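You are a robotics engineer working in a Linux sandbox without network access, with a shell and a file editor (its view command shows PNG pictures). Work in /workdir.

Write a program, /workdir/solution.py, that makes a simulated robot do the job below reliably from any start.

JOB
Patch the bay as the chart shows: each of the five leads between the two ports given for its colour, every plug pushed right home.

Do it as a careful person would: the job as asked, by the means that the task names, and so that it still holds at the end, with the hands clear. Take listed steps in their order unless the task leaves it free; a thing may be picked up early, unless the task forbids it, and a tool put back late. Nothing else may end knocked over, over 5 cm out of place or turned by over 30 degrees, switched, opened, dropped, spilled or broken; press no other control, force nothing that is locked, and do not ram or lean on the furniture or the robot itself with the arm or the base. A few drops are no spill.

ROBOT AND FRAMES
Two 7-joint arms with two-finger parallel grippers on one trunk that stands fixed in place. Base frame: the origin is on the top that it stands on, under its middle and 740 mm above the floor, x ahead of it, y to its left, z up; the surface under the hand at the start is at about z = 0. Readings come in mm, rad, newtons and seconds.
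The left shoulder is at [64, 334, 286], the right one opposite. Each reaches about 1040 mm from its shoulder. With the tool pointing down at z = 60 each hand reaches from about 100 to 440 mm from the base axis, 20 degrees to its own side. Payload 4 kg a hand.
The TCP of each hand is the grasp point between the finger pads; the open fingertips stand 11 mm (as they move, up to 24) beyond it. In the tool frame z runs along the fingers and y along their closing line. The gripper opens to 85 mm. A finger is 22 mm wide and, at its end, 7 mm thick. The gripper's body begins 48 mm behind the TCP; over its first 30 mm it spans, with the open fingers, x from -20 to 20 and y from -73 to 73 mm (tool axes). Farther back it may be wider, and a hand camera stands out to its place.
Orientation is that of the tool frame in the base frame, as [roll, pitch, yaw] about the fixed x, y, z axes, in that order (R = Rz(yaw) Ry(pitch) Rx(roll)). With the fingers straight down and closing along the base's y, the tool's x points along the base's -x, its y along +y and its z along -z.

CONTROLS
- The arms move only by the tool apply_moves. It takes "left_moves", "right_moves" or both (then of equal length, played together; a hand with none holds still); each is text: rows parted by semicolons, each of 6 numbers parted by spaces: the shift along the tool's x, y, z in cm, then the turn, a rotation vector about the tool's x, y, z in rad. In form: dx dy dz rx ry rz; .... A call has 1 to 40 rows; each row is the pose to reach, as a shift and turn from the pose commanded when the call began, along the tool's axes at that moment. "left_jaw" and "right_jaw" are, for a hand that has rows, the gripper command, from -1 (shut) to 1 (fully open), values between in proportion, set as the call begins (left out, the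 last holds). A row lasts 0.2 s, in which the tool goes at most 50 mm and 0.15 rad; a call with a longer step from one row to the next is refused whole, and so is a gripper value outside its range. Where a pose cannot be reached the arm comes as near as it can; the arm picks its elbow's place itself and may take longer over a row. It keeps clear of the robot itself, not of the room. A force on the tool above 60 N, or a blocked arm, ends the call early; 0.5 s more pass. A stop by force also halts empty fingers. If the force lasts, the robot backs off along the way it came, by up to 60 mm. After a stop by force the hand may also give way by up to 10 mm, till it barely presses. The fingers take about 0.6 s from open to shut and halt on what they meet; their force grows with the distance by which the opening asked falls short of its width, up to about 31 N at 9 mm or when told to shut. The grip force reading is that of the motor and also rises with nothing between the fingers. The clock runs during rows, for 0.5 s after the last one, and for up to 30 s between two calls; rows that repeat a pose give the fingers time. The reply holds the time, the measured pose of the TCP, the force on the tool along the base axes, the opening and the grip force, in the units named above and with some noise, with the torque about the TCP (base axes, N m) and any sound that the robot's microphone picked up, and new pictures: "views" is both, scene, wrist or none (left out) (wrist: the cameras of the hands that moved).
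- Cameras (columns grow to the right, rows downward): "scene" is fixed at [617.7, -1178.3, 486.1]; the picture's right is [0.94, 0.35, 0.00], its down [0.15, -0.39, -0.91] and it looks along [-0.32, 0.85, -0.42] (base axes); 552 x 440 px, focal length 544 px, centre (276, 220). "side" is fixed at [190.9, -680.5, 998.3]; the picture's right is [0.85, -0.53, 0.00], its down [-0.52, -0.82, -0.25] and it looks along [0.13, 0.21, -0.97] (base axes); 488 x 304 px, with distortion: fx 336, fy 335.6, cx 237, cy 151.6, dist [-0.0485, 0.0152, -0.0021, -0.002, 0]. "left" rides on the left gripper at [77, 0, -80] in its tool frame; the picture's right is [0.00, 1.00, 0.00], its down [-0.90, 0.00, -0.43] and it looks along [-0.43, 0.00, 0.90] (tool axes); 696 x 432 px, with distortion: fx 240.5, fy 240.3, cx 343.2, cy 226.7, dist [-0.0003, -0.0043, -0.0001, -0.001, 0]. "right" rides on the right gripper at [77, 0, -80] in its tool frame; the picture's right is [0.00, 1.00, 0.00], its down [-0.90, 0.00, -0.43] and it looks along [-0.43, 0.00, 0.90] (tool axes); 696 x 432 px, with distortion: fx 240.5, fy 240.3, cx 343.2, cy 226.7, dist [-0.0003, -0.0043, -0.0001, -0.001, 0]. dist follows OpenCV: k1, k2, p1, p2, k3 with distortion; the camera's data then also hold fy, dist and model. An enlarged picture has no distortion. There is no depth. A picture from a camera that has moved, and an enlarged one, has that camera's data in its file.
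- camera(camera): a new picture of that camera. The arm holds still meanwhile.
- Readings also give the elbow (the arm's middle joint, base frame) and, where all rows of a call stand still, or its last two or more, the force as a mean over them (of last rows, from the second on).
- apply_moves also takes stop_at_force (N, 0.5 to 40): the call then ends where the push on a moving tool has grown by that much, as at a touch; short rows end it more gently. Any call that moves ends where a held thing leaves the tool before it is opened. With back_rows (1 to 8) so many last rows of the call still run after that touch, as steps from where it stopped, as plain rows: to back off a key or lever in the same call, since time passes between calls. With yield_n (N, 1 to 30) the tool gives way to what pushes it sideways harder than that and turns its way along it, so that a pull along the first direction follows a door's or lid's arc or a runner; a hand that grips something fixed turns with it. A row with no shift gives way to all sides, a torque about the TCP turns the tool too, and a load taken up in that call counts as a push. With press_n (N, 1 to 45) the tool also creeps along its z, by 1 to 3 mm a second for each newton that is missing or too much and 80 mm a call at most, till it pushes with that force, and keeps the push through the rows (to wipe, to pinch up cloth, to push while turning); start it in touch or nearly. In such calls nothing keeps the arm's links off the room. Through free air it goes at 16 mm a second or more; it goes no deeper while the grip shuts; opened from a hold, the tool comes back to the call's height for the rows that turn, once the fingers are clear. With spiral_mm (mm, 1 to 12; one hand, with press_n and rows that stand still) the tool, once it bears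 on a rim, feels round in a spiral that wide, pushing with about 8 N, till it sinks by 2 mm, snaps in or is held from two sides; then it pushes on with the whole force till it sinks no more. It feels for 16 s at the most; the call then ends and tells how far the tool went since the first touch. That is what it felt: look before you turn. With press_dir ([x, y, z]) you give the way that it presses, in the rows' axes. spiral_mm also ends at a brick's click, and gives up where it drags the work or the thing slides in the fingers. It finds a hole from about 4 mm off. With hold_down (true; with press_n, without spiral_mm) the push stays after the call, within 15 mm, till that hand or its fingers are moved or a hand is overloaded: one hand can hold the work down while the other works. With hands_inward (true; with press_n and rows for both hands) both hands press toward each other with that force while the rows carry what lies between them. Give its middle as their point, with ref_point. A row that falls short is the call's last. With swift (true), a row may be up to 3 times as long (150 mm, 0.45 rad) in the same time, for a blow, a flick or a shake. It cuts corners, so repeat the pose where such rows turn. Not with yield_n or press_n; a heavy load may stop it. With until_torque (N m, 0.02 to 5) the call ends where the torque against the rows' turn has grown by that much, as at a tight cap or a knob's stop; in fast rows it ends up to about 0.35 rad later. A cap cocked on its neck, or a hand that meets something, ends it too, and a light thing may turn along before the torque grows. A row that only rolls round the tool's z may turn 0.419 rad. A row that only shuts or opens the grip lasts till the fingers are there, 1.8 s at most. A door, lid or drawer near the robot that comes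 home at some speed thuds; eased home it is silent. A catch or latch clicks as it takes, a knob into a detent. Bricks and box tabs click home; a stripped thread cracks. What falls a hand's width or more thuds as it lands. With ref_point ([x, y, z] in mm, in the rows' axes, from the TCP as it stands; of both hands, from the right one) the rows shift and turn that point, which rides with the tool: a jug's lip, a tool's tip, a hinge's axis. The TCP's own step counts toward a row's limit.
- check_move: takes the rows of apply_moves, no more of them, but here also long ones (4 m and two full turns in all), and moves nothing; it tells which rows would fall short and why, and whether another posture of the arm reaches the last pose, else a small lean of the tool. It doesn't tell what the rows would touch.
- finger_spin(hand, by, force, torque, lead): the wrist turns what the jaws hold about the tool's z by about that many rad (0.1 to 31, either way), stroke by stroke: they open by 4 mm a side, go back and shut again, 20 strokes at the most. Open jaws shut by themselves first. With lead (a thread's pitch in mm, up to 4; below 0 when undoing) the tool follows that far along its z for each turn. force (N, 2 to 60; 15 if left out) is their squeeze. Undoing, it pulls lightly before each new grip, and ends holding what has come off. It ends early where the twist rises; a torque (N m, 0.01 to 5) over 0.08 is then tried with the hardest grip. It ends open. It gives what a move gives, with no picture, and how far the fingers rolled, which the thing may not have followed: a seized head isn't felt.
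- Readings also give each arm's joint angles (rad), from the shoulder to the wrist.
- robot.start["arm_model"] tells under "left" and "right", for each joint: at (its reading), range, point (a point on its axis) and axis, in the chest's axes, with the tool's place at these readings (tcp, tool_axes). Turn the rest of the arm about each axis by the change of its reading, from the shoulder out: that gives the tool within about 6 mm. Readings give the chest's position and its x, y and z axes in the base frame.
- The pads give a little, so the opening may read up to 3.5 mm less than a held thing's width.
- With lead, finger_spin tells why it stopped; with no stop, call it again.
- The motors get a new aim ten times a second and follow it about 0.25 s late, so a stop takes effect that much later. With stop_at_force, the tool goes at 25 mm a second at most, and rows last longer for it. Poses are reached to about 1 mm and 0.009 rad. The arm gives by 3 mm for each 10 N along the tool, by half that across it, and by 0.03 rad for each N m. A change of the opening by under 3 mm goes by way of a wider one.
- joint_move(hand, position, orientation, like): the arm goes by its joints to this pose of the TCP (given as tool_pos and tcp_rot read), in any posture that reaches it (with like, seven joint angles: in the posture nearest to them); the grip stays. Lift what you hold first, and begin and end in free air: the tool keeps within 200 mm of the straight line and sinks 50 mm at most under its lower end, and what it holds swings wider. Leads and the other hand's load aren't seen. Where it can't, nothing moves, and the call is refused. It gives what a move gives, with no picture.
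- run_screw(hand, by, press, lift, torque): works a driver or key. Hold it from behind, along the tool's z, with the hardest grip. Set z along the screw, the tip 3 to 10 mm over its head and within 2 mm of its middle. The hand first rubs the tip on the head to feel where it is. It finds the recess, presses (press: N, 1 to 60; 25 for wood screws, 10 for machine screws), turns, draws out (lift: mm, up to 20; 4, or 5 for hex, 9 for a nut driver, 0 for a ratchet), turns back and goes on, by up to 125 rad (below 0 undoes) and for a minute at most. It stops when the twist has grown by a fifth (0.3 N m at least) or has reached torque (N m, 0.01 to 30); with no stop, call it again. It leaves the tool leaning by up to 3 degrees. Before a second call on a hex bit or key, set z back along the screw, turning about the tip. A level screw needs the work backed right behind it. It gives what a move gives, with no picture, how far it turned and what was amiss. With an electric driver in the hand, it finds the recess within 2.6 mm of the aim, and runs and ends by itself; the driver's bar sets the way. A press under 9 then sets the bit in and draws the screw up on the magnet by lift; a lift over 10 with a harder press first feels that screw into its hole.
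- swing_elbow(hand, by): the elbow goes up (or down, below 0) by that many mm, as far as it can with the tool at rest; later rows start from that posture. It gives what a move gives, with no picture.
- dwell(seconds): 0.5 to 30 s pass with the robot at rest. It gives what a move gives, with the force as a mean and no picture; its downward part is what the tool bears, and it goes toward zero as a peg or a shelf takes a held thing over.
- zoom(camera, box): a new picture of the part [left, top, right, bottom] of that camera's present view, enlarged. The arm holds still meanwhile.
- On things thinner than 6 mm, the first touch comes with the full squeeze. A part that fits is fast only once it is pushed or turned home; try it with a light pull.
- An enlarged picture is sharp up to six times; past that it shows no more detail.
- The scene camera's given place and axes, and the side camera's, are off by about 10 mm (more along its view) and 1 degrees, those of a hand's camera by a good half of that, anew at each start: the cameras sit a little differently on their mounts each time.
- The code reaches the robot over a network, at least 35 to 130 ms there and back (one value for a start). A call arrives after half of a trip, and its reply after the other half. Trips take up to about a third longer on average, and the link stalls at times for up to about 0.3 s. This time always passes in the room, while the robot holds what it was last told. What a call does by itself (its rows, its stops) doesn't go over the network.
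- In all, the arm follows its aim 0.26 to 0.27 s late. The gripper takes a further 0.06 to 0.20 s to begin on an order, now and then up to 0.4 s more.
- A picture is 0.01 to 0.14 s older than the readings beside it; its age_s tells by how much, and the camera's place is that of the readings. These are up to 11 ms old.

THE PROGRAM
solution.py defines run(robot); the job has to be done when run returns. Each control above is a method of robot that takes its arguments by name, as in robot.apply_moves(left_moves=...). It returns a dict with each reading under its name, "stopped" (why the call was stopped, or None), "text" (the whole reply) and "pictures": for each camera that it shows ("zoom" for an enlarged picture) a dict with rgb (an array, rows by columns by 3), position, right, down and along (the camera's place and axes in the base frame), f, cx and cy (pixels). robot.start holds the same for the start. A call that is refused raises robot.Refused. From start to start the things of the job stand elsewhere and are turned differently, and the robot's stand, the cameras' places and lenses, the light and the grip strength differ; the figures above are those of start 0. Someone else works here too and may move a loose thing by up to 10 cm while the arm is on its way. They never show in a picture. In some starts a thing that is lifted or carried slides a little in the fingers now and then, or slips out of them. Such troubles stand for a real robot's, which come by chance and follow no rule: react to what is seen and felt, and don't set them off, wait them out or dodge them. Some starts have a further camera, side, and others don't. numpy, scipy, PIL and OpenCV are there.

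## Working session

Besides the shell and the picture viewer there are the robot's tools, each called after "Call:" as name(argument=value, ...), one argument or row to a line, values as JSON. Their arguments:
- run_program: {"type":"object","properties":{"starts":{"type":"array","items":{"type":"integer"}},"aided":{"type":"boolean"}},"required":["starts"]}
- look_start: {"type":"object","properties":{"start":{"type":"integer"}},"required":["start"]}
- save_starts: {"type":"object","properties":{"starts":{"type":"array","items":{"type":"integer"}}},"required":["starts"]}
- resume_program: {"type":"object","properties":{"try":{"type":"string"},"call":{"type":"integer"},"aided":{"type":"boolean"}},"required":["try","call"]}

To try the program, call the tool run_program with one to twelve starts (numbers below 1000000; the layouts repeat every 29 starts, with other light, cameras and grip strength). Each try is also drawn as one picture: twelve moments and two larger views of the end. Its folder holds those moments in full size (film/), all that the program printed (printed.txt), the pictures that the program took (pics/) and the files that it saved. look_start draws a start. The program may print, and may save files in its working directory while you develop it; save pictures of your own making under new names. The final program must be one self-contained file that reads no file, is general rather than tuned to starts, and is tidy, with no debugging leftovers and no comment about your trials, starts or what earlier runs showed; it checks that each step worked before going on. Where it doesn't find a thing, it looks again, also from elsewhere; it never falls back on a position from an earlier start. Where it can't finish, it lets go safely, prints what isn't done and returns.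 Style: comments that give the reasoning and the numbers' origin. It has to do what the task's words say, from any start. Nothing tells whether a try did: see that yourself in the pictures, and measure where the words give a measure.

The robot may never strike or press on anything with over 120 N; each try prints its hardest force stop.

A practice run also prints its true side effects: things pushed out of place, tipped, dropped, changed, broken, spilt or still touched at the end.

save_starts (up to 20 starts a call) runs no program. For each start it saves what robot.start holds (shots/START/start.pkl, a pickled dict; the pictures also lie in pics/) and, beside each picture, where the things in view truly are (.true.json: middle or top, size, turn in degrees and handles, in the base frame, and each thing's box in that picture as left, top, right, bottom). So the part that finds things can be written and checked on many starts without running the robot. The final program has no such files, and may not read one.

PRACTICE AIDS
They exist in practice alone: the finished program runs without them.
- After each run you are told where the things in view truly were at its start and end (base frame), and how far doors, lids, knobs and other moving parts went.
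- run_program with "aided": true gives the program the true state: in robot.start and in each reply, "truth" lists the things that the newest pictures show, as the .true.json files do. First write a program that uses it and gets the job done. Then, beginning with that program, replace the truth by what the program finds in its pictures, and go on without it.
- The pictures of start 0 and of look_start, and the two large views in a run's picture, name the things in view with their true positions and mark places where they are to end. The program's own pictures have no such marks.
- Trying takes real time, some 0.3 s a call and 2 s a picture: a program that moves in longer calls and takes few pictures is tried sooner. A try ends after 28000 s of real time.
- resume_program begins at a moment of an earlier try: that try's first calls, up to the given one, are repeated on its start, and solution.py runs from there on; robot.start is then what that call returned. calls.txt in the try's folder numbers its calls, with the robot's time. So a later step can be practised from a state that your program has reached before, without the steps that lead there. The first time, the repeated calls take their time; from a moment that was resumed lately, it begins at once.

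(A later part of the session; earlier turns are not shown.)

```bash
cd /workdir; cat dev/p3_plan.py
```

```text
# ---------------------------------------------------------------- planning

PAD, FINGER = 22.0, 7.0  # a fingertip's width and thickness
PLUG_GAP, CORD_GAP = 22.0, 13.0  # openings that leave 4 mm on either side of a barrel and of a cord
# (tilt, roll) of the hand, the liked ones first. A slight lean backwards keeps the knuckles off
# the bay and lets the camera see past the pin. Past 0.2 of roll one pad misses the barrel.
LEANS = sorted(itertools.product((0.08, 0, -0.1, 0.2, -0.2, 0.35, -0.3, -0.4), (0, 0.1, -0.1, 0.2, -0.2)),
               key=lambda lean: abs(lean[0] - 0.08) + 2 * abs(lean[1]))


@functools.cache
def hand_points(gap):
    """Points that fill the hand, in the tool frame."""
    tip, half = fingertip(gap), gap / 2
    boxes = [(-11, 11, half, half + FINGER, tip - 6, tip, 5),  # x, y and z from and to, and the points' spacing
             (-11, 11, half, half + 14, tip - 38, tip - 6, 6),
             (-19.5, 19.5, 0, half + 20, tip - 45, tip - 36, 8),
             (-19.5, 19.5, 0, half + 32, -48, tip - 45, 8),
             (-20, 20, 0, 65, -78, -48, 12),
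             (-68, 40, 0, 50, -135, -85, 25),
             (55, 100, 0, 25, -100, -65, 25)]  # the camera
    points = np.array([point for *ends, step in boxes for point in itertools.product(
        *(np.linspace(low, high, int(np.ceil((high - low) / step)) + 1) for low, high in zip(ends[::2], ends[1::2])))])
    return np.r_[points, points * [1, -1, 1]]


def hand_room(bay, filled, place, axes, gap):
    """How far the hand stays from the bay, from the plugs in the `filled` ports and
    from the chart. All count as standing on the table, so this holds for the way down too."""
    x, y, z = bay.local(place + hand_points(round(gap)) @ axes.T).T
    blocks = [(0, BAY_LENGTH / 2, 0, BAY_DEPTH, BAY_HEIGHT), (0, 260, BAY_DEPTH + 15, 400, 340)]
    blocks += [(PORT_X[port], BARREL_RADIUS, -BARREL - TAIL, 0, PORT_Z + BARREL_RADIUS) for port in filled]
    return min(np.max([np.abs(x - middle) - half, near - y, y - far, z - top], 0).min()
               for middle, half, near, far, top in blocks)


def axes_of_plug(ahead):
    """The axes of a plug between the pads, in the tool frame: ahead, to the right and down."""
    side = unit(np.cross([0, 0, 1.0], ahead))
    return np.c_[ahead, side, np.cross(ahead, side)]


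def deepest(shoulder, ahead):
    """How far the pin of a plug, given in the tool frame, can go in before the hand meets the bay's front."""
    forward, _, down = ((hand_points(2 * int(BARREL_RADIUS)) - shoulder) @ axes_of_plug(ahead)).T
    return PIN - forward[PORT_Z - down < BAY_HEIGHT + 3].max()


def grip_pose(point, axes, gap, floor=0.8):
    """The pose with the point midway between the fingers and their lowest corner at the height `floor`."""
    corners = np.array([(x, y, fingertip(gap)) for x in (-PAD / 2, PAD / 2) for y in (-gap / 2 - FINGER, gap / 2 + FINGER)])
    height = floor - (corners @ axes[2]).min()
    return point + axes[:, 2] * (height - point[2]) / axes[2, 2], axes


def arch(ports):
    """Where a finished lead will lie, in bay x and y: 40 mm straight out of both
    plugs, then a V with what is left of the cord."""
    left, right = PORT_X[ports[0]] + 12, PORT_X[ports[1]] - 12
    apex = -85 - np.sqrt(max((CORD / 2 - 45) ** 2 - ((right - left) / 2) ** 2, 0))
    corners = np.array([(left - 12, 0), (left - 12, -44), (left, -85), ((left + right) / 2, apex),
                        (right, -85), (right + 12, -44), (right + 12, 0)])
    return np.concatenate([np.linspace(a, b, 20) for a, b in zip(corners, corners[1:])]).astype(np.float32)


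def lead_order(bay, chart, plugs):
    """The order of the leads in which the finished ones cover the waiting plugs least."""
    def cover(done, waiting):
        cost = 0.0
        for plug in plugs[waiting]:
            inside = cv2.pointPolygonTest(arch(chart[done]), tuple(bay.local(plug.at(22))[:2]), True)
            cost += np.clip((35 - abs(inside)) / 20, 0, 1) + 0.3 * (inside > 0)
        return cost

    costs = {pair: cover(*pair) for pair in itertools.permutations(plugs, 2)}
    return min(itertools.permutations(plugs), key=lambda order: sum(costs[pair] for pair in itertools.combinations(order, 2)))


class Grip:
    """A pose at the table with its opening, and the poses that draw the lead free from there."""

    def __init__(self, cost, point, pose, gap, draw):
        self.cost, self.point, self.pose, self.gap, self.draw = cost, point, pose, gap, draw


def distances(mask):
    return cv2.distanceTransform((~mask).astype(np.uint8), cv2.DIST_L2, 3)


def lack(value, wanted):
    return np.maximum(wanted - value, 0)


class Site:
    """The surroundings of one loose plug and its cord, and the ways to get hold of them."""

    def __init__(self, plan, filled, plug, others, failed):
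        self.plan, self.bay, self.filled, self.plug, self.failed = plan, plan.bay, filled, plug, failed
        self.path = trace_lead(plan, plug)
        own = plan.stroke(self.path[1:9], BARREL_RADIUS + 3) | plan.stroke(self.path, 5)
        foreign = (plan.labels >= 0) & (plan.labels != plug.colour)
        self.crossing = foreign | ((plan.labels == plug.colour) & ~own)
        self.strung = foreign & np.isin(plan.labels, list(filled.values()))  # cords that hang from the bay
        taken = foreign | ~plan.known
        for other in others:  # pins have no colour, and a barrel is high enough to meet the pad's thicker backing
            taken |= plan.stroke(other.at(np.array([-PIN + 2, 0])), PIN_RADIUS + 1)
            taken |= plan.stroke(other.at(np.array([8, BARREL - 8])), BARREL_RADIUS + 3)
        self.space, self.clear = distances(taken | self.crossing), distances(taken | plan.off_table)
        self.table = distances(plan.off_table)

    def under_fingers(self, image, point, ahead, gap, drawn=0.0):
        """An image's values at the fingertips and between them, also on their way if they are drawn back."""
        where = spots(np.arange(-PAD / 2 - drawn, PAD / 2 + 1, 2), np.linspace(-gap / 2 - FINGER, gap / 2 + FINGER, 11))
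        return self.plan.read(image, point + where @ np.array([ahead, np.cross(ahead, UP)]))

    def free(self, point, ahead, gap):
        """How far everything else stays from the fingers. A cord that lay between them would be carried along."""
        if any(apart(point, spot) < 5 for spot in self.failed):
            return 0.0
        return self.under_fingers(self.space, point, ahead, gap).min()

    def allows(self, poses, gap):
        windings = np.array([winding(*pose) for pose in poses])
        return (windings.min() > -0.25 and windings.max() < 5.0 and np.abs(np.diff(windings)).max() < 2.6
                and all(wrist_distance(*pose) >= WRIST_NEAREST and hand_room(self.bay, self.filled, *pose, gap) >= 3
                        for pose in poses))

    def retreat(self, back):
        """How far the plug must be drawn back to come out from under what crosses it before the fingers."""
        ahead = np.arange(-PIN - 10, back - PAD / 2)
        band = self.plug.at(ahead)[:, None] + np.arange(-3, 4)[:, None] * self.plug.side
        covered = self.plan.read(self.crossing, band).mean(1) > 0.4
        return ahead[covered].max() + PIN + 20 if covered.any() else 0.0

    def pick_ups(self):
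        """Grips from which the plug can go straight into a port, the best first. With the pads 27 mm
        behind the shoulder they hold 18 mm of the barrel, and the knuckles stay off the bay when it is home."""
        plug, ahead, grips = self.plug, level(self.plug.ahead), []
        if plug.score < 0.4 or abs(angle_between(self.bay.inward, ahead)) > 2.3:
            return []
        for back in range(9, 31, 3):
            point = plug.at(back)
            free, retreat = self.free(point, ahead, PLUG_GAP), self.retreat(back)
            if free < 1.5:
                continue
            # Drawn 7 mm high, the fingertips pass over cords on the table; one that hangs from the bay needs 50 mm.
            if retreat and self.under_fingers(self.strung, point, ahead, 2 * BARREL_RADIUS + 6, retreat + 4).any():
                draw = [UP * 50, UP * 60 - ahead * (retreat + 25)]
            else:
                draw = [UP * 7 - ahead * retreat]
            for tilt, roll in LEANS:
                place, axes = grip_pose(point, grip_axes(ahead, tilt, roll), PLUG_GAP, max(0.8, point[2] - 14))
                poses = [(place + shift, axes) for shift in (0, *draw)]
                # A port holds a plug that is half in, so that it can be gripped afresh for the rest of the way.
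                if deepest(axes.T @ (plug.shoulder - place), axes.T @ ahead) >= PIN / 2 and self.allows(poses, PLUG_GAP):
                    cost = abs(back - 25) / 10 + 3 * abs(tilt - 0.08) + 6 * abs(roll) + lack(free, 7) / 3 + len(draw)
                    grips.append(Grip(cost, point, poses[0], PLUG_GAP, poses[1:]))
                    break
        return sorted(grips, key=lambda grip: grip.cost)

    def landings(self):
        """Places all over the table for the plug's shoulder, its headings there, and how awkward each would be."""
        x, y, yaw = (a.ravel() for a in np.meshgrid(np.arange(-330, 260, 12), np.arange(-330, -70, 12), np.arange(-1.4, 1.9, 0.2)))
        shoulders = self.bay.origin + np.c_[x, y, 0 * x] @ self.bay.axes.T
        aheads = heading(yaw + np.pi / 2) @ self.bay.axes.T

        def clear(*backs):
            return np.min([self.plan.read(self.clear, shoulders - aheads * back) for back in backs], 0)

        # The fingers need 20 mm beside the barrel's axis, and a plug lands up to 20 mm off.
        costs = lack(clear(10, 25, 40), 40) / 4 + lack(clear(-30, -10, 60), 25) / 6
        costs += 8 * lack(angle_between(shoulders - SHOULDER, aheads), 0.3) + lack(apart(shoulders - aheads * 25, SHOULDER), 280) / 25
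        costs += apart(shoulders, self.plug.shoulder) / 150 + 0.5 * np.abs(angle_between(self.plug.ahead, aheads))
        return shoulders, aheads, costs

    def shifts(self, near=None):
        """Grips anywhere along the lead that lift the plug out and lay it down in a better place, the best first."""
        shoulders, aheads, landing_costs = self.landings()
        seated = [self.bay.port(port) - self.bay.inward * (BARREL + TAIL)
                  for port, colour in self.filled.items() if colour == self.plug.colour]
        grips = []
        for index in range(4, len(self.path) - 3, 2):
            point, ahead, back = self.path[index], level(self.path[index - 3] - self.path[index + 3]), index * STRIDE
            gap = PLUG_GAP if back < BARREL + TAIL + PAD / 2 else CORD_GAP
            free = self.free(point, ahead, gap)
            if (free < 1 or self.plan.read(self.plan.labels, point) != self.plug.colour or self.plan.read(self.table, point) < 10
                    or (near is not None and apart(point, near) > 40)):
                continue
            # The plug hangs from the fingers, touches down with its pin and trails behind as the hand sinks.
            ends = shoulders - aheads * back
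            heights = np.full(len(ends), max(back + 15.0, 55.0))
            costs = landing_costs + lack(self.plan.read(self.table, ends), 20) / 2 + lack(apart(ends, SHOULDER), 230) / 15
            for tail in seated:  # 45 mm of the cord go into its bends
                rest, span = CORD + TAIL + BARREL - back - 45, np.maximum(apart(ends, tail), apart(point, tail))
                heights = np.clip(PORT_Z + np.sqrt(np.maximum(rest ** 2 - span ** 2, 0)), 55, heights)
                costs += lack(heights, back) / 25 + lack(rest, apart(ends, tail))
            best = int(np.argmin(costs))
            # Where the rest of the cord runs under a finished lead, lifting it would take that one along.
            threaded = min(self.plan.read(self.strung, self.path[index:]).sum(), 3)
            covered = gap == PLUG_GAP and self.retreat(back) > 0
            cost = costs[best] + back / 50 + lack(free, 8) / 2.5 + 0.6 * threaded + 2 * covered
            spin = turn(UP * angle_between(ahead, aheads[best]))
            for (tilt, roll), sense in itertools.product(LEANS, (1, -1)):
                if gap == CORD_GAP and abs(roll) > 0.1:  # the higher pad would miss a cord
                    continue
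                place, axes = grip_pose(point, grip_axes(sense * ahead, tilt, roll), gap)
                end = ends[best] + spin @ (place - point) + UP * (point[2] + (4 if back < BARREL else 10))
                draw = [eased(place + (UP - 0.25 * ahead) * heights[best], axes),
                        eased(end + UP * heights[best] + aheads[best] * 0.3 * back, spin @ axes), eased(end, spin @ axes)]
                if self.allows([(place, axes), *draw], gap):
                    grips.append(Grip(cost + 2 * abs(tilt - 0.08) + 4 * abs(roll), point, (place, axes), gap, draw))
                    break
        return sorted(grips, key=lambda grip: grip.cost)
```

```bash
cd /workdir; cat dev/p4_job.py
```

```text
# --------------------------------------------------------------------- job

# N; a port resists with 3 N at first and with 8 to 12 N over the last 10 mm. The bay slides from 15 to 20 N.
START_PUSH, HOME_PUSHES = 8.0, (14.0, 17.0)
CARRY_Z = 75.0  # a carried plug's axis: the fingertips then pass 20 mm over the plugs in the ports
STAND_OFF = 11.0  # from the pin's tip to the port while aiming: the whole nut still shows past the pin
ROUNDS = 80  # ten plugs take about 15 steps; the rest is for setbacks


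class Job:
    def __init__(self, robot):
        self.arm, self.spare = Arm(robot, "right"), Arm(robot, "left")
        self.bay = self.neutral = self.chart = None
        self.filled = {}  # port: the colour of the plug that is in it
        self.home = set()  # the ports whose plugs snapped or were seen to be home
        self.bay_in_doubt = self.checked = False
        self.held = None  # the plug in the hand: its colour, and its shoulder and axis in the tool frame
        self.setbacks = dict.fromkeys(range(len(COLOURS)), 0)
        self.failed = []  # spots where a grip went wrong

    # ---- getting to know the place

    def look_from(self, x, y, z, tilt, gap):
        """A picture with the TCP at these bay coordinates."""
        self.arm.hover(*eased(self.bay.point(x, y, z), grip_axes(self.bay.inward, tilt)), gap=gap, look=True)
        return self.arm.view

    def look_down_on(self, point):
        """A picture with the camera right above a point and the open fingers out of its way.
        At this tilt the camera is 50 mm behind the TCP and 220 mm high."""
        ahead = self.bay.inward
        ahead = turn(UP * max(0.1 - angle_between(point - SHOULDER, ahead), 0)) @ ahead  # spares the last joint
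        self.arm.hover(*eased(np.r_[point[:2], SAFE_Z] + ahead * 50, grip_axes(ahead, -0.3)), gap=85, look=True)
        return self.arm.view

    def find_bay(self):
        """Find the bay from high up, and then again from right before it until two looks agree."""
        arm, last = self.arm, None
        elsewhere = itertools.cycle((-0.2, 0.3, -0.7))  # bearings from the shoulder
        for _ in range(8):
            found = find_bay(arm.view, arm.shown(arm.view, 8)) if arm.view else None
            if found and last and found.moved_from(last) < 25:
                self.bay = found
                return
            if found:
                self.bay = last = found
                self.look_from(0, -80, 300, 0, 22)
            else:
                ahead = heading(next(elsewhere))
                arm.hover(SHOULDER * [1, 1, 0] + ahead * 340 + UP * 360, grip_axes(turn(UP * 0.4) @ ahead), gap=22, look=True)
        raise Trouble("the bay was not found")

    def calibrate(self):
        """Find the camera's error on its mount, together with the bay's exact pose,
        from the ports as seen with the hand turned about all three axes."""
        arm = self.arm
        sightings = number_ports(self.look_from(0, -60, 160, 0.2, 85), self.bay)
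        if len(sightings) < 7:
            raise Trouble("too few of the ports showed")
        bay, arm.mount, _ = fit_bay(sightings, self.bay, np.zeros(6), True)
        sightings = sight_ports(arm.view, bay, 4)
        for x, y, z, tilt, roll, yaw in ((110, -60, 85, 0.4, 0, 0.5), (110, -60, 85, 0.1, -0.2, -0.5), (-80, -55, 90, 0.05, 0.35, 0)):
            arm.go([(bay.point(x, y, z), turn(UP * yaw) @ grip_axes(bay.inward, tilt, roll))], guard=TOUCH, look=True, hold=2)
            sightings += sight_ports(arm.view, bay, 12)
            bay, arm.mount, miss = fit_bay(sightings, bay, arm.mount, True)
        if len(sightings) < 16 or miss > 0.5:
            raise Trouble("the looks at the ports did not agree")
        self.bay = bay

    def sight_bay(self):
        """Renew the bay's exact pose from the nuts of the empty ports."""
        self.bay_in_doubt = False
        for x in (0, 60, -60):
            sightings = sight_ports(self.look_from(x, -60, 160, 0.2, 85), self.bay, 12)
            if len(sightings) >= 2:
                self.bay = fit_bay(sightings, self.bay, self.arm.mount, False)[0]
                return

    def read_chart(self):
        """The chart stands behind the bay, with its drawing about 200 mm back and 130 mm up."""
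        for x, y, times in ((0, -20, 1.7), (40, 20, 1.4), (-40, -60, 1.7), (0, 0, 1.1)):
            self.look_from(x, y, 290, 0.6, 85)
            middle = self.bay.point(0, 200, 130)
            view = self.arm.zoom(middle, times)
            chart = read_chart(view, self.neutral, view.project(middle + self.bay.along) - view.project(middle))
            if chart:
                return chart
        raise Trouble("the chart could not be read")

    def get_ready(self):
        spare = self.spare  # the left hand starts over the right one's working space
        lifted = np.r_[spare.place[:2], max(spare.place[2], 420)]
        spare.follow([(lifted, spare.axes), (np.array([380.0, 260.0, lifted[2]]), spare.axes)])
        self.find_bay()
        self.neutral = find_neutral(self.arm.view, self.bay)
        chart = self.read_chart()
        self.calibrate()
        self.chart = chart
        for colour, (first, second) in chart.items():
            print(f"chart: {COLOURS[colour]} between ports {first + 1} and {second + 1}")

    def open_ports(self, colour):
        return [port for port in self.chart[colour] if port not in self.filled]

    def map(self, view, around=None):
        """The plan of the table in a picture just taken, and the loose plugs of each unfinished lead."""
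        hidden = self.arm.shown(view, 2) | view.outline(self.bay.corners())
        for port, colour in self.filled.items():
            hidden |= Plug(colour, self.bay.port(port), self.bay.inward).shown(view, 2)
        plan, plugs = Plan(view, self.bay, self.neutral, hidden, around), {}
        for colour, ports in self.chart.items():
            seated = [port for port in ports if port in self.filled]
            if len(seated) == 1 and around is None:
                tail = self.bay.port(seated[0]) - self.bay.inward * (BARREL + TAIL)
                tail = view.place + (tail - view.place) * (BARREL_RADIUS - view.place[2]) / (PORT_Z - view.place[2])
                plugs[colour] = find_far_plug(plan, colour, tail, -self.bay.inward)
            elif len(seated) < 2:
                plugs[colour] = find_plugs(plan, colour, 2)
        plan.plugs = [plug for lead in plugs.values() for plug in lead]
        return plan, plugs

    def survey(self, x, y):
        """Look over the whole table, after making sure that the bay is still where it was."""
        for _ in range(2):
            view = self.look_from(x, y, 270, -0.25, PLUG_GAP)
            seen = fit_outline(view, darkness(view, self.arm.shown(view, 3)), self.bay)
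            if seen and seen.moved_from(self.bay) < 7:  # the outline is good to about 3 mm
                break
            print("the bay has moved")
            self.find_bay()
            self.sight_bay()
        else:
            view = self.look_from(x, y, 270, -0.25, PLUG_GAP)
        return self.map(view)

    # ---- choosing and taking a plug

    def choose(self):
        """The plan, and the next lead's plugs with their ports in the order to try them."""
        viewpoints = [(-40, -30), (-170, -10), (60, -110), (140, -40)]
        first = sum(self.setbacks.values()) // 3  # from elsewhere after a few setbacks
        for k in range(first, first + len(viewpoints)):
            plan, plugs = self.survey(*viewpoints[k % len(viewpoints)])
            # Finish a lead once begun, but let one that keeps giving trouble wait.
            order = sorted(lead_order(self.bay, self.chart, plugs),
                           key=lambda colour: (self.setbacks[colour] // 6, len(self.open_ports(colour))))
            colour = order[0]
            ports, found = self.open_ports(colour), plugs[colour]
            if len(found) == len(ports):
                break
        else:
            if not found:
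                self.setbacks[colour] += 3
                raise Trouble(f"no {COLOURS[colour]} plug was found")
            return plan, [(found[0], min(ports, key=lambda port: apart(self.bay.port(port), found[0].shoulder)))]

        def x_of(plug):
            return self.bay.local(plug.at(BARREL + TAIL))[0]

        # The left plug goes to the left port, or the cord would get a loop. The longer trip
        # comes first: it opens the lead and leaves the other plug well away from the bay.
        pairs = sorted(zip(sorted(found, key=x_of), ports), key=lambda pair: -abs(x_of(pair[0]) - PORT_X[pair[1]]))
        if len(pairs) == 2 and (x_of(pairs[1][0]) - x_of(pairs[0][0])) * (PORT_X[pairs[1][1]] - x_of(pairs[0][0])) < 0:
            del pairs[1]  # that one would have to cross its own lead's other end
        return plan, pairs

    def site(self, plan, plug):
        others = [other for other in plan.plugs if other.colour != plug.colour or apart(other.at(17), plug.at(17)) > 10]
        return Site(plan, self.filled, plug, others, self.failed)

    def examine(self, plug, around):
        """Look closely at a plug and what lies round it. Returns None if no plug shows there."""
        plan, plugs = self.map(self.look_down_on(plug.at(30)), around)
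        near = [other for other in plugs[plug.colour] if apart(other.at(17), plug.at(17)) < 25]
        if not near:
            return None
        found = min(near, key=lambda other: apart(other.at(17), plug.at(17)))
        return self.site(plan, fit_plug(self.arm.zoom(found.at(17), 3), self.neutral, [found], (5, 5, 1.5, 0.2, 0.03)))

    def first_in_reach(self, grips):
        for grip in grips[:6]:
            above = eased(np.r_[grip.pose[0][:2], SAFE_Z], grip.pose[1])
            if self.arm.reaches([above, grip.pose, *grip.draw]):
                return grip
        return None

    def close_on(self, grip):
        """Come down on a grip from above and shut the fingers."""
        arm, (place, axes) = self.arm, grip.pose
        arm.hover(np.r_[place[:2], SAFE_Z], axes, gap=grip.gap, hold=2)
        # The stop above the plug takes out what the way down missed.
        if arm.follow([(place + UP * 18, axes)], guard=TOUCH - 1):
            arm.follow([(place - UP * 1.5, axes)], guard=TOUCH - 1)
        if arm.place[2] > place[2] + 2 or apart(arm.place, place) > 4:
            self.failed.append(grip.point)
            raise Trouble("the fingers came down on something")
        arm.follow([(np.r_[place[:2], arm.place[2] + 0.6], axes)], gap=0, hold=4)

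    def lead_through(self, grip, route):
        """Take what the hand has gripped along a route. If its cord catches, bring it back."""
        arm = self.arm
        if arm.follow(route, guard=TOUCH):
            return
        if arm.gap < 1.5:
            raise Trouble("the lead slipped out of the fingers")
        route = [grip.pose, *route]
        on_way = np.argmin([np.linalg.norm(arm.place - a) + np.linalg.norm(arm.place - b) - np.linalg.norm(b - a)
                            for (a, _), (b, _) in zip(route, route[1:])])
        arm.follow([*route[on_way:0:-1], (grip.pose[0] + UP * 5, grip.pose[1])], guard=TOUCH + 2)
        self.failed.append(grip.point)
        raise Trouble("the cord caught on something")

    def shift(self, plugs, around):
        """Lift one of these plugs out by its cord and lay it down in the open."""
        colour = COLOURS[plugs[0].colour]
        options = [(grip, plug) for plug in plugs for grip in self.site(around, plug).shifts()[:1]]
        if not options:
            raise Trouble(f"there is no way to get hold of a {colour} plug")
        rough, plug = min(options, key=lambda option: option[0].cost)
        plan, _ = self.map(self.look_down_on(rough.point), around)
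        grip = self.first_in_reach(self.site(plan, plug).shifts(rough.point))
        if not grip:
            self.failed += [rough.point + self.bay.axes @ (x, y, 0) for x in (-6, 0, 6) for y in (-6, 0, 6)]
            raise Trouble(f"there is no room for the fingers on that part of the {colour} lead")
        print(f"moving a {colour} plug into the open")
        self.close_on(grip)
        if self.arm.gap < 1.5:
            self.failed.append(grip.point)
            raise Trouble("the fingers closed on nothing")
        self.lead_through(grip, grip.draw)
        self.let_go()
        self.failed.clear()

    def held_plug(self):
        colour, shoulder, ahead = self.held
        return Plug(colour, self.arm.place + self.arm.axes @ shoulder, self.arm.axes @ ahead)

    def see_held(self, view, guess):
        """Renew where the plug sits in the hand; it may have slid or tipped between the pads."""
        arm = self.arm
        guesses = []
        for pitch, slid in itertools.product((0, 0.25, -0.25), (0, 6, -6, 12, -12)):
            ahead = turn(guess.side * pitch) @ guess.ahead
            guesses.append(Plug(guess.colour, guess.at(BARREL / 2 + slid) + ahead * BARREL / 2, ahead))
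        plug = fit_plug(view, self.neutral, guesses, (3, 0.7, 2.5, 0.02, 0.06))
        if not 11 < arm.gap < 16 or plug.score < 0.35:  # a gripped barrel reads 14, a cord 3.5
            raise Trouble(f"the hand does not hold the {COLOURS[guess.colour]} plug by its barrel")
        self.held = (plug.colour, arm.axes.T @ (plug.shoulder - arm.place), arm.axes.T @ plug.ahead)

    def pick_up(self, plug, grip):
        arm = self.arm
        self.close_on(grip)
        try:
            self.see_held(arm.zoom(plug.at(np.array([-PIN, BARREL + TAIL])), 4), plug)
        except Trouble:
            self.failed.append(grip.point)
            raise

    # ---- plugging in

    def pose_at_port(self, port, depth):
        """The pose that has the held plug in line with a port and its pin's tip `depth` inside."""
        _, shoulder, ahead = self.held
        for roll in np.arange(0, 0.6, 0.05):  # a plug is round, so the wrist may lean aside, away from the shoulder
            axes = turn(self.bay.inward * roll) @ np.c_[self.bay.inward, self.bay.along, -UP] @ axes_of_plug(ahead).T
            outermost = self.bay.port(port) - self.bay.inward * (PIN + STAND_OFF) - axes @ shoulder
            if wrist_distance(outermost, axes) > WRIST_NEAREST + 3:
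                break
        return outermost + self.bay.inward * (STAND_OFF + depth), axes

    def carry(self, grip, port):
        """Draw the held plug free and take it before its port."""
        bay = self.bay
        goal, axes = self.pose_at_port(port, -STAND_OFF)
        drawn, turned = grip.draw[-1]
        lifted = np.r_[drawn[:2], max(CARRY_Z + 17, drawn[2])]
        # The pin swings 57 mm round the fingers, so the hand only turns when that far from the front.
        out = lifted - bay.inward * max(bay.local(lifted)[1] + 70, 0)
        route = [*grip.draw, eased(lifted, turned), eased(out, turned)]
        spin, count = rotvec(axes @ turned.T), int(np.linalg.norm(goal - out) / 50) + 2
        for share in np.arange(1, count + 1) / count:
            route.append(eased(out + (goal + UP * (CARRY_Z - PORT_Z) - out) * share, turn(spin * share) @ turned))
        self.lead_through(grip, [*route, (goal, axes)])

    def aim(self, port):
        """See both the plug in the hand and the port's nut in one picture, and line them up."""
        arm, bay = self.arm, self.bay
        view = arm.zoom([self.held_plug().at(BARREL + TAIL + 5), bay.port(port) + UP * 22], 3.5)
        self.see_held(view, self.held_plug())
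        if deepest(*self.held[1:]) < 12:
            raise Trouble("the plug has slid too far in the fingers")
        nuts = [nut for nut in find_nuts(view, bay, 9, (port,)) if np.hypot(nut[0] - PORT_X[port], nut[1] - PORT_Z) < 9]
        if nuts:
            x, z, _ = max(nuts, key=lambda nut: nut[2])
            ray = bay.point(x, 0, z) - view.place
            shift = view.place + ray * (PORT_Z - view.place[2]) / ray[2] - bay.port(port)
            self.bay = Bay(*(bay.numbers + np.r_[shift[:2], 0]))
            self.bay_in_doubt |= np.linalg.norm(shift) > 2.5  # one nut does not tell how it has turned
        for _ in range(3):
            place, axes = self.pose_at_port(port, -3)
            if not arm.follow([(place, axes)], guard=TOUCH, hold=1) or np.linalg.norm(np.cross(arm.place - place, bay.inward)) < 1.2:
                break

    def depth(self, port):
        return (self.held_plug().shoulder - self.bay.port(port)) @ self.bay.inward + PIN

    def push_home(self, port):
        """Push the held plug on until it snaps, and let go."""
        arm = self.arm
        for force in HOME_PUSHES:
            arm.press(self.bay.inward, force)
            if arm.snapped:
                self.home.add(port)
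                break
            self.bay_in_doubt = True
            if self.depth(port) > PIN + 4:  # then it is the bay or the grip that gives way
                break
        self.let_go()

    def plug_in(self, port):
        arm = self.arm
        for _ in range(3):
            self.aim(port)
            arm.press(self.bay.inward, START_PUSH)
            if 3 < self.depth(port) < PIN / 2:  # a second push starts without the strain of the first
                arm.press(self.bay.inward, START_PUSH)
            if self.depth(port) > 10:
                break
            arm.go([self.pose_at_port(port, -STAND_OFF)], guard=HOME_PUSHES[0])
        else:
            self.bay_in_doubt = True
            raise Trouble(f"the plug did not go into port {port + 1}")
        self.filled[port] = self.held[0]
        if arm.snapped:
            self.home.add(port)
        elif deepest(*self.held[1:]) > PIN + 1.5:
            # A plug that is held a little askew jams. Let loose for a moment, it lines up with the port.
            arm.set_gap(arm.gap + 5)
            arm.set_gap(0)
            return self.push_home(port)
        self.let_go()

    def put_down(self):
        """Lay a plug that is still in the hand on the table, clear of the bay, and let go."""
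        arm = self.arm
        if self.held and arm.gap > 1.5 and arm.place[2] > PORT_Z:
            out = arm.place - self.bay.inward * max(self.bay.local(arm.place)[1] + 125, 0)
            arm.follow([eased(out, arm.axes), eased(np.r_[out[:2], fingertip(arm.gap) + 4], arm.axes)], guard=TOUCH)
        self.let_go()

    def let_go(self):
        """Open just enough to be free, since other plugs stand close by, and draw the fingers up."""
        arm = self.arm
        self.held = None
        if arm.gap < 17:
            arm.set_gap(max(arm.gap + 7, CORD_GAP))
        arm.rise([(arm.place - arm.axes[:, 2] * 22, arm.axes)])

    def next_plug(self):
        around, pairs = self.choose()
        colour = pairs[0][0].colour
        self.setbacks[colour] += 1  # taken back if all goes well
        for plug, port in pairs:
            site = self.examine(plug, around)
            grip = site and self.first_in_reach(site.pick_ups())
            if grip:
                self.pick_up(site.plug, grip)
                self.carry(grip, port)
                self.plug_in(port)
                print(f"{COLOURS[colour]} plug put into port {port + 1}")
                self.setbacks[colour], self.failed = 0, []
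                return
        self.shift([plug for plug, _ in pairs], around)

    # ---- making sure

    def inspect(self, ports):
        """The plugs that are seen from above in these neighbouring ports."""
        middle = self.bay.point(np.mean(PORT_X[ports]), -50, PORT_Z)
        self.look_down_on(middle)
        view = self.arm.zoom(middle + self.bay.inward * 25, 2.2)
        plugs = {}
        for port in ports:
            guesses = [Plug(self.filled[port], self.bay.port(port) - self.bay.inward * out, self.bay.inward)
                       for out in (0, 5, 10, 15, 20)]
            plugs[port] = fit_plug(view, self.neutral, guesses, (5, 1.5, 0.7, 0.05, 0.02))
        return plugs

    def make_sure(self, port):
        """Look at a plug that did not snap, and if it stands out, grip it afresh and push again."""
        arm = self.arm
        plug = self.inspect([port])[port]
        if plug.score < 0.35:
            self.survey(-40, -30)  # it may be the bay that is not in its place
            plug = self.inspect([port])[port]
        if plug.score < 0.35:
            del self.filled[port]
            raise Trouble(f"the plug is not in port {port + 1}")
        for roll in np.arange(0, 0.6, 0.05):
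            axes = grip_axes(self.bay.inward, 0.08, roll)
            place = plug.at(28) - axes[:, 2] * 16
            if wrist_distance(place, axes) > WRIST_NEAREST:
                break
        above = place - axes[:, 2] * (SAFE_Z - place[2]) / -axes[2, 2]
        arm.hover(above, axes, gap=PLUG_GAP, hold=2)
        arm.go([(place - axes[:, 2] * 18, axes)], guard=TOUCH - 1)
        arm.go([(place, axes)], guard=TOUCH - 1)
        arm.set_gap(0)
        if not 11 < arm.gap < 16:
            raise Trouble(f"the fingers missed the plug in port {port + 1}")
        self.held = (plug.colour, arm.axes.T @ (plug.shoulder - arm.place), arm.axes.T @ self.bay.inward)
        self.push_home(port)
        if port not in self.home:
            self.sight_bay()
            if self.is_home(port, self.inspect([port])[port]):
                self.home.add(port)

    def is_home(self, port, plug):
        return plug.score >= 0.35 and (plug.shoulder - self.bay.port(port)) @ self.bay.inward > -1.5

    def check_all(self):
        self.sight_bay()
        ports = sorted(self.filled)
        for group in np.array_split(ports, 3):
            for port, plug in self.inspect(list(group)).items():
                if not self.is_home(port, plug):
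                    self.home.discard(port)
        self.checked = len(self.home) == len(ports)

    def step(self):
        if self.chart is None:
            self.get_ready()
        elif self.bay_in_doubt:
            self.sight_bay()
        elif set(self.filled) - self.home:
            self.make_sure(min(set(self.filled) - self.home))
        elif any(self.open_ports(colour) for colour in self.chart):
            self.next_plug()
        else:
            self.check_all()

    def report(self):
        if self.checked:
            print("done: all ten plugs are home")
        elif self.chart is None:
            print("not done: nothing was plugged in")
        else:
            for colour, ports in self.chart.items():
                for port in set(ports) - self.home:
                    print(f"not done: the {COLOURS[colour]} plug is not home in port {port + 1}")


def run(robot):
    job = Job(robot)
    for _ in range(ROUNDS):
        try:
            job.step()
        except (Trouble, robot.Refused) as trouble:
            print(trouble)
            job.put_down()
        if job.checked:
            break
    job.put_down()
    job.arm.follow([eased(np.r_[job.arm.place[:2], max(job.arm.place[2], 220)], job.arm.axes)])
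    job.report()
```

```bash
cd /workdir; cat dev/t16.py; cat dev/dbg.py; cat dev/lib.py; cat dev/ed.py; cat dev/sh.py; cat dev/build.sh
```

```text
# offline: traces and planned shifts on survey dumps
exec(open('/workdir/dev/lib.py').read())
ims=[]
for a in sys.argv[1:]:
    f,c=a.split(':'); c=int(c)
    d=pickle.load(open(glob.glob('/workdir/runs/'+f+'*.pkl')[0],'rb')); j=fakejob(d); t=time.time()
    plan,plugs=j.map(mk(d['view'])); im=plan.rgb[...,::-1].copy(); im[~plan.known]//=2
    L=lambda pts,col,w=1,cl=False: cv2.polylines(im,[plan.pixels(np.array(pts))],cl,col,w)
    for p in plan.plugs: L(p.at(np.array([-30,0])),(255,255,255))
    for p in plugs[c]:
        s=j.site(plan,p); L(s.path,(0,0,0)); gs=s.shifts()
        print(f,COLOURS[c],j.bay.local(p.shoulder).round(),'%.2f'%p.score,len(gs),'grips',['%.1f'%g.cost for g in gs[:3]],'t %.1f'%(time.time()-t))
        if gs:
            g=gs[0]; L([g.pose[0]]+[q for q,_ in g.draw],(255,255,0)); e,R=g.draw[-1]
            k=int(np.argmin(apart(s.path,g.point))); ah=level(s.path[k-3]-s.path[k+3]); la=level(R@g.pose[1].T@ah)
            L([e,e+la*(k*4+30)],(255,0,255)); L([e+la*(k*4-34),e+la*k*4],(255,0,255),5); cv2.circle(im,tuple(plan.pixels(g.point).tolist()),8,(0,0,0),1)
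            print('    s',k*4,'h %.0f'%g.draw[0][0][2],'wind %.1f %.1f'%(winding(*g.pose),winding(e,R)))
    im=im[::-1][80:,90:780].copy(); cv2.putText(im,a,(5,15),0,0.5,(255,255,255),1); ims.append(im)
sheet(ims,2,'a.png')


# ---- development hooks (not part of the final file)
import pickle, sys, time, traceback
np.set_printoptions(suppress=True, linewidth=200, precision=1)
DBG = dict(job=None, n=0, k=0)
LOGF = open('log.txt', 'w')
_print = print
def log(*a):
    _print(*a, file=LOGF); LOGF.flush()
def print(*a):
    log('>>', *a); DBG.setdefault('said', []).append(' '.join(str(x) for x in a))
def loc(p):
    j = DBG['job']
    return j.bay.local(p) if j and j.bay else p
def pl(p):
    b = DBG['job'].bay
    return f"{COLOURS[p.colour]} {b.local(p.shoulder)} hd {np.degrees(angle_between(b.inward, p.ahead)):.0f} pitch {p.ahead[2]:.2f} sc {p.score:.2f}"
_take = Arm.take
def take(self, reply):
    _take(self, reply)
    j = DBG['job']
    if j and j.bay and self.side == 'right':
        who = [f.name for f in traceback.extract_stack() if f.name not in ('follow', 'go', 'take', 'run', 'step', '<module>', 'wrap') and 'solution' in f.filename][-2:]
        h = re.search(r'heard:.*', reply['text'])
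        log(f"   {reply['clock']:.0f}s {'/'.join(who)} at {loc(self.place)} F {self.force @ j.bay.axes} gap {self.gap:.1f} j7 {reply['right_joint angles'][6]:.2f}",
            re.sub(r'stopped in |\(right hand\)|; the commanded pose.*|the force on the tool changed by as much as was ', '', self.stopped or '')[:130], h.group(0) if h else '')
Arm.take = take
def dump(tag, **kw):
    DBG['k'] += 1
    j = DBG['job']
    kw.update(bay=j.bay.numbers, neutral=j.neutral, filled=dict(j.filled), place=j.arm.place, axes=j.arm.axes, gap=j.arm.gap, mount=j.arm.mount)
    for key, v in list(kw.items()):
        if isinstance(v, View):
            d = dict(v.__dict__); d['rgb'] = cv2.imencode('.png', d['rgb'])[1]; kw[key] = d
        if isinstance(v, Plug): kw[key] = (v.colour, v.shoulder, v.ahead, v.score)
    pickle.dump(kw, open(f"d{DBG['k']:03d}_{tag}.pkl", 'wb'))
    return DBG['k']
def after(cls, name, fn):
    old = getattr(cls, name)
    def wrap(self, *a, **k):
        r = old(self, *a, **k); fn(self, r, *a, **k); return r
    setattr(cls, name, wrap)
def _map(self, r, view, around=None):
    k = dump('look' if around is not None else 'survey', view=view)
    log('MAP', k, 'look' if around is not None else 'survey', '; '.join(pl(p) for l in r[1].values() for p in l) if around is None else '')
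    im = r[0].rgb[..., ::-1].copy(); im[~r[0].known] //= 2
    for l in r[1].values():
        for p in l: cv2.polylines(im, [r[0].pixels(p.at(np.array([-30, 0])))], False, (255, 255, 255), 1)
    DBG['im'] = im
    if around is None: cv2.imwrite(f's{k:03d}.jpg', im[::-1])
after(Job, 'map', _map)
after(Job, 'examine', lambda s, r, *a: log('EXAMINE', r and pl(r.plug), 'path', r and len(r.path) * 4))
after(Job, 'choose', lambda s, r: log('CHOOSE', [(pl(p), int(port) + 1) for p, port in r[1]], s.setbacks))
after(Job, 'calibrate', lambda s, r: log('CAL', s.bay.numbers * [1, 1, 57.3], s.arm.mount * [1, 1, 1, 1000, 1000, 1000]))
after(Job, 'inspect', lambda s, r, ports: [log('INSPECT', port + 1, pl(p), 'dx %.1f' % (loc(p.shoulder)[0] - PORT_X[port])) for port, p in r.items()])
def _reach(self, r, poses):
    if not r: log('   out of reach', loc(poses[1][0]), 'wind %.2f' % winding(*poses[1]), 'wrist %.0f' % wrist_distance(*poses[1]))
after(Arm, 'reaches', _reach)
def _first(self, g, grips):
    if g is None: return log('GRIP none')
    im = DBG['im']; P = lambda p: np.round(self.bay.local(np.array(p))[..., :2] - Plan.CORNER).astype(np.int32)
    ax = g.pose[1]; a = level(-ax[:, 0]); s = np.cross(a, UP)
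    cv2.polylines(im, [P([g.point + a * i * 11 + s * k * (g.gap / 2 + 7) for i, k in ((1, 1), (1, -1), (-1, -1), (-1, 1))])], True, (0, 0, 0), 1)
    cv2.polylines(im, [P([g.pose[0]] + [p for p, _ in g.draw])], False, (255, 255, 0), 1)
    cv2.imwrite(f"s{DBG['k']:03d}.jpg", im[::-1])
    log('GRIP', loc(g.point), 'hd %.0f tilt %.2f roll %.2f gap' % (np.degrees(angle_between(self.bay.inward, a)), ax[:, 2] @ a, -ax[:, 2] @ s), g.gap, 'cost %.1f draw' % g.cost, [loc(p).round().tolist() for p, _ in g.draw])
after(Job, 'first_in_reach', _first)
_see = Job.see_held
def see_held(self, view, guess):
    k = dump('held', view=view, guess=guess)
    _see(self, view, guess)
    log('HELD', k, self.held[1], 'pitch %.3f yaw %.3f' % (-self.held[2][2], self.held[2][1]), 'sc %.2f' % DBG['fit'].score, 'tip', loc(self.held_plug().at(-30)))
Job.see_held = see_held
_fit = fit_plug
def fit_plug(*a):
    DBG['fit'] = _fit(*a); return DBG['fit']
_aim = Job.aim
def aim(self, port):
    b = self.bay; _aim(self, port); log('AIM bay shift', b.local(self.bay.origin), 'nuts', DBG.get('nuts'))
Job.aim = aim
_nuts = find_nuts
def find_nuts(*a):
    r = _nuts(*a); DBG['nuts'] = (r * [1, 1, 100]).round().tolist(); return r
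def _press(self, r, way, force):
    j = DBG['job']; t = loc(j.held_plug().at(-30)); port = int(np.argmin(abs(PORT_X - t[0])))
    log('PRESSED', port + 1, force, 'tip', t - [PORT_X[port], 0, PORT_Z], 'room %.0f' % deepest(*j.held[1:]), 'SNAP' if self.snapped else '-')
after(Arm, 'press', _press)
after(Job, 'sight_bay', lambda s, r: log('SIGHT', s.bay.numbers * [1, 1, 57.3]))
_init = Job.__init__
def init(self, robot):
    _init(self, robot); DBG['job'] = self
Job.__init__ = init
_run = run
def run(robot):
    try:
        _run(robot)
    except Exception:
        log(traceback.format_exc()); DBG.setdefault('said', []).append('CRASH ' + traceback.format_exc()[-300:])
    said = [s for s in DBG['said'] if not s.startswith('chart') and 'put into' not in s]
    _print(' | '.join(said)[-700:].replace(' into the open', '').replace('there is ', '').replace('the ', ''))
import pickle,json,glob,time,sys,os
exec(''.join(open(f'/workdir/dev/{n}.py').read() for n in ('p1_core','p2_see','p3_plan','p4_job')))
np.set_printoptions(suppress=True,linewidth=200,precision=2)
def mk(d):
    v=View.__new__(View); v.__dict__.update(d)
    if v.rgb.ndim<3: v.rgb=cv2.imdecode(v.rgb,1)
    return v
def sheet(ims,cols,name):
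    ims=list(ims)
    while len(ims)%cols: ims.append(ims[0]*0)
    cv2.imwrite('/workdir/pics/'+name,np.vstack([np.hstack(ims[r:r+cols]) for r in range(0,len(ims),cols)]))
def load_pic(path,mount=np.zeros(6)):
    p=json.load(open(path[:-4]+'.json')); p['rgb']=cv2.imread(path)[...,::-1]
    return View(p,mount)
def fake(place,axes,gap):
    a=Arm.__new__(Arm); a.place,a.axes,a.gap=place,axes,gap; return a
CHART={0: [0, 7], 1: [1, 6], 2: [2, 9], 3: [3, 8], 4: [5, 10]}
def fakejob(d):
    j=Job.__new__(Job); j.arm=fake(d['place'],d['axes'],d['gap']); j.bay=Bay(*d['bay']); j.neutral=d['neutral']; j.filled=d['filled']; j.chart=CHART; j.failed=[]
    return j
P1,P2,P3,P4,DB=('/workdir/dev/%s.py'%n for n in ('p1_core','p2_see','p3_plan','p4_job','dbg'))
def sub(path, old, new):
    s=open(path).read(); assert s.count(old)==1, (path, s.count(old), old); open(path,'w').write(s.replace(old,new))
def between(path, a, b, new):
    s=open(path).read(); i=s.index(a); j=s.index(b,i); open(path,'w').write(s[:i]+new+s[j:])
import sys,cv2,numpy as np
ims=[cv2.imread('/workdir/runs/%s.jpg'%a)[40:, 60:790] for a in sys.argv[1:]]
for im,a in zip(ims,sys.argv[1:]): cv2.putText(im,a,(5,15),0,0.5,(255,255,255),1)
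if len(ims)%2: ims.append(ims[0]*0)
cv2.imwrite('/workdir/pics/a.png',np.vstack([np.hstack(ims[i:i+2]) for i in range(0,len(ims),2)]))
#!/bin/bash
cd /workdir
cat dev/p1_core.py dev/p2_see.py dev/p3_plan.py dev/p4_job.py $([ "$1" = final ] || echo dev/dbg.py) > solution.py
python -m py_compile solution.py && wc -l solution.py
```

```bash
cd /workdir; time python dev/t16.py 010_start68/d031:1 010_start68/d051:1 010_start83/d040:3 010_start83/d033:3 010_start60/d026:3 010_start70/d043:1
```

```text
010_start68/d031 yellow [  12. -151.    7.] 0.87 0 grips [] t 0.8
010_start68/d051 yellow [  65. -110.    7.] 1.32 0 grips [] t 1.0
010_start83/d040 blue [ 118. -167.    7.] 1.24 0 grips [] t 0.7
010_start83/d033 blue [  78. -162.    7.] 1.22 6 grips ['2.0', '2.1', '2.2'] t 0.6
    s 72 h 112 wind 1.5 1.7
010_start83/d033 blue [  68. -157.    7.] 1.20 12 grips ['2.0', '2.2', '2.4'] t 0.7
    s 72 h 112 wind 1.2 1.5
010_start60/d026 blue [195. -34.   7.] 1.15 18 grips ['3.9', '4.1', '4.1'] t 1.1
    s 56 h 96 wind 0.2 0.5
010_start70/d043 yellow [200. -82.   7.] 1.50 34 grips ['0.9', '1.0', '1.1'] t 0.9
    s 32 h 80 wind 0.9 0.9
010_start70/d043 yellow [157. -65.   7.] 1.45 20 grips ['3.7', '3.9', '4.0'] t 1.0
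    s 152 h 192 wind 1.0 1.3
real	0m5.759s
user	0m5.632s
sys	0m0.229s
```

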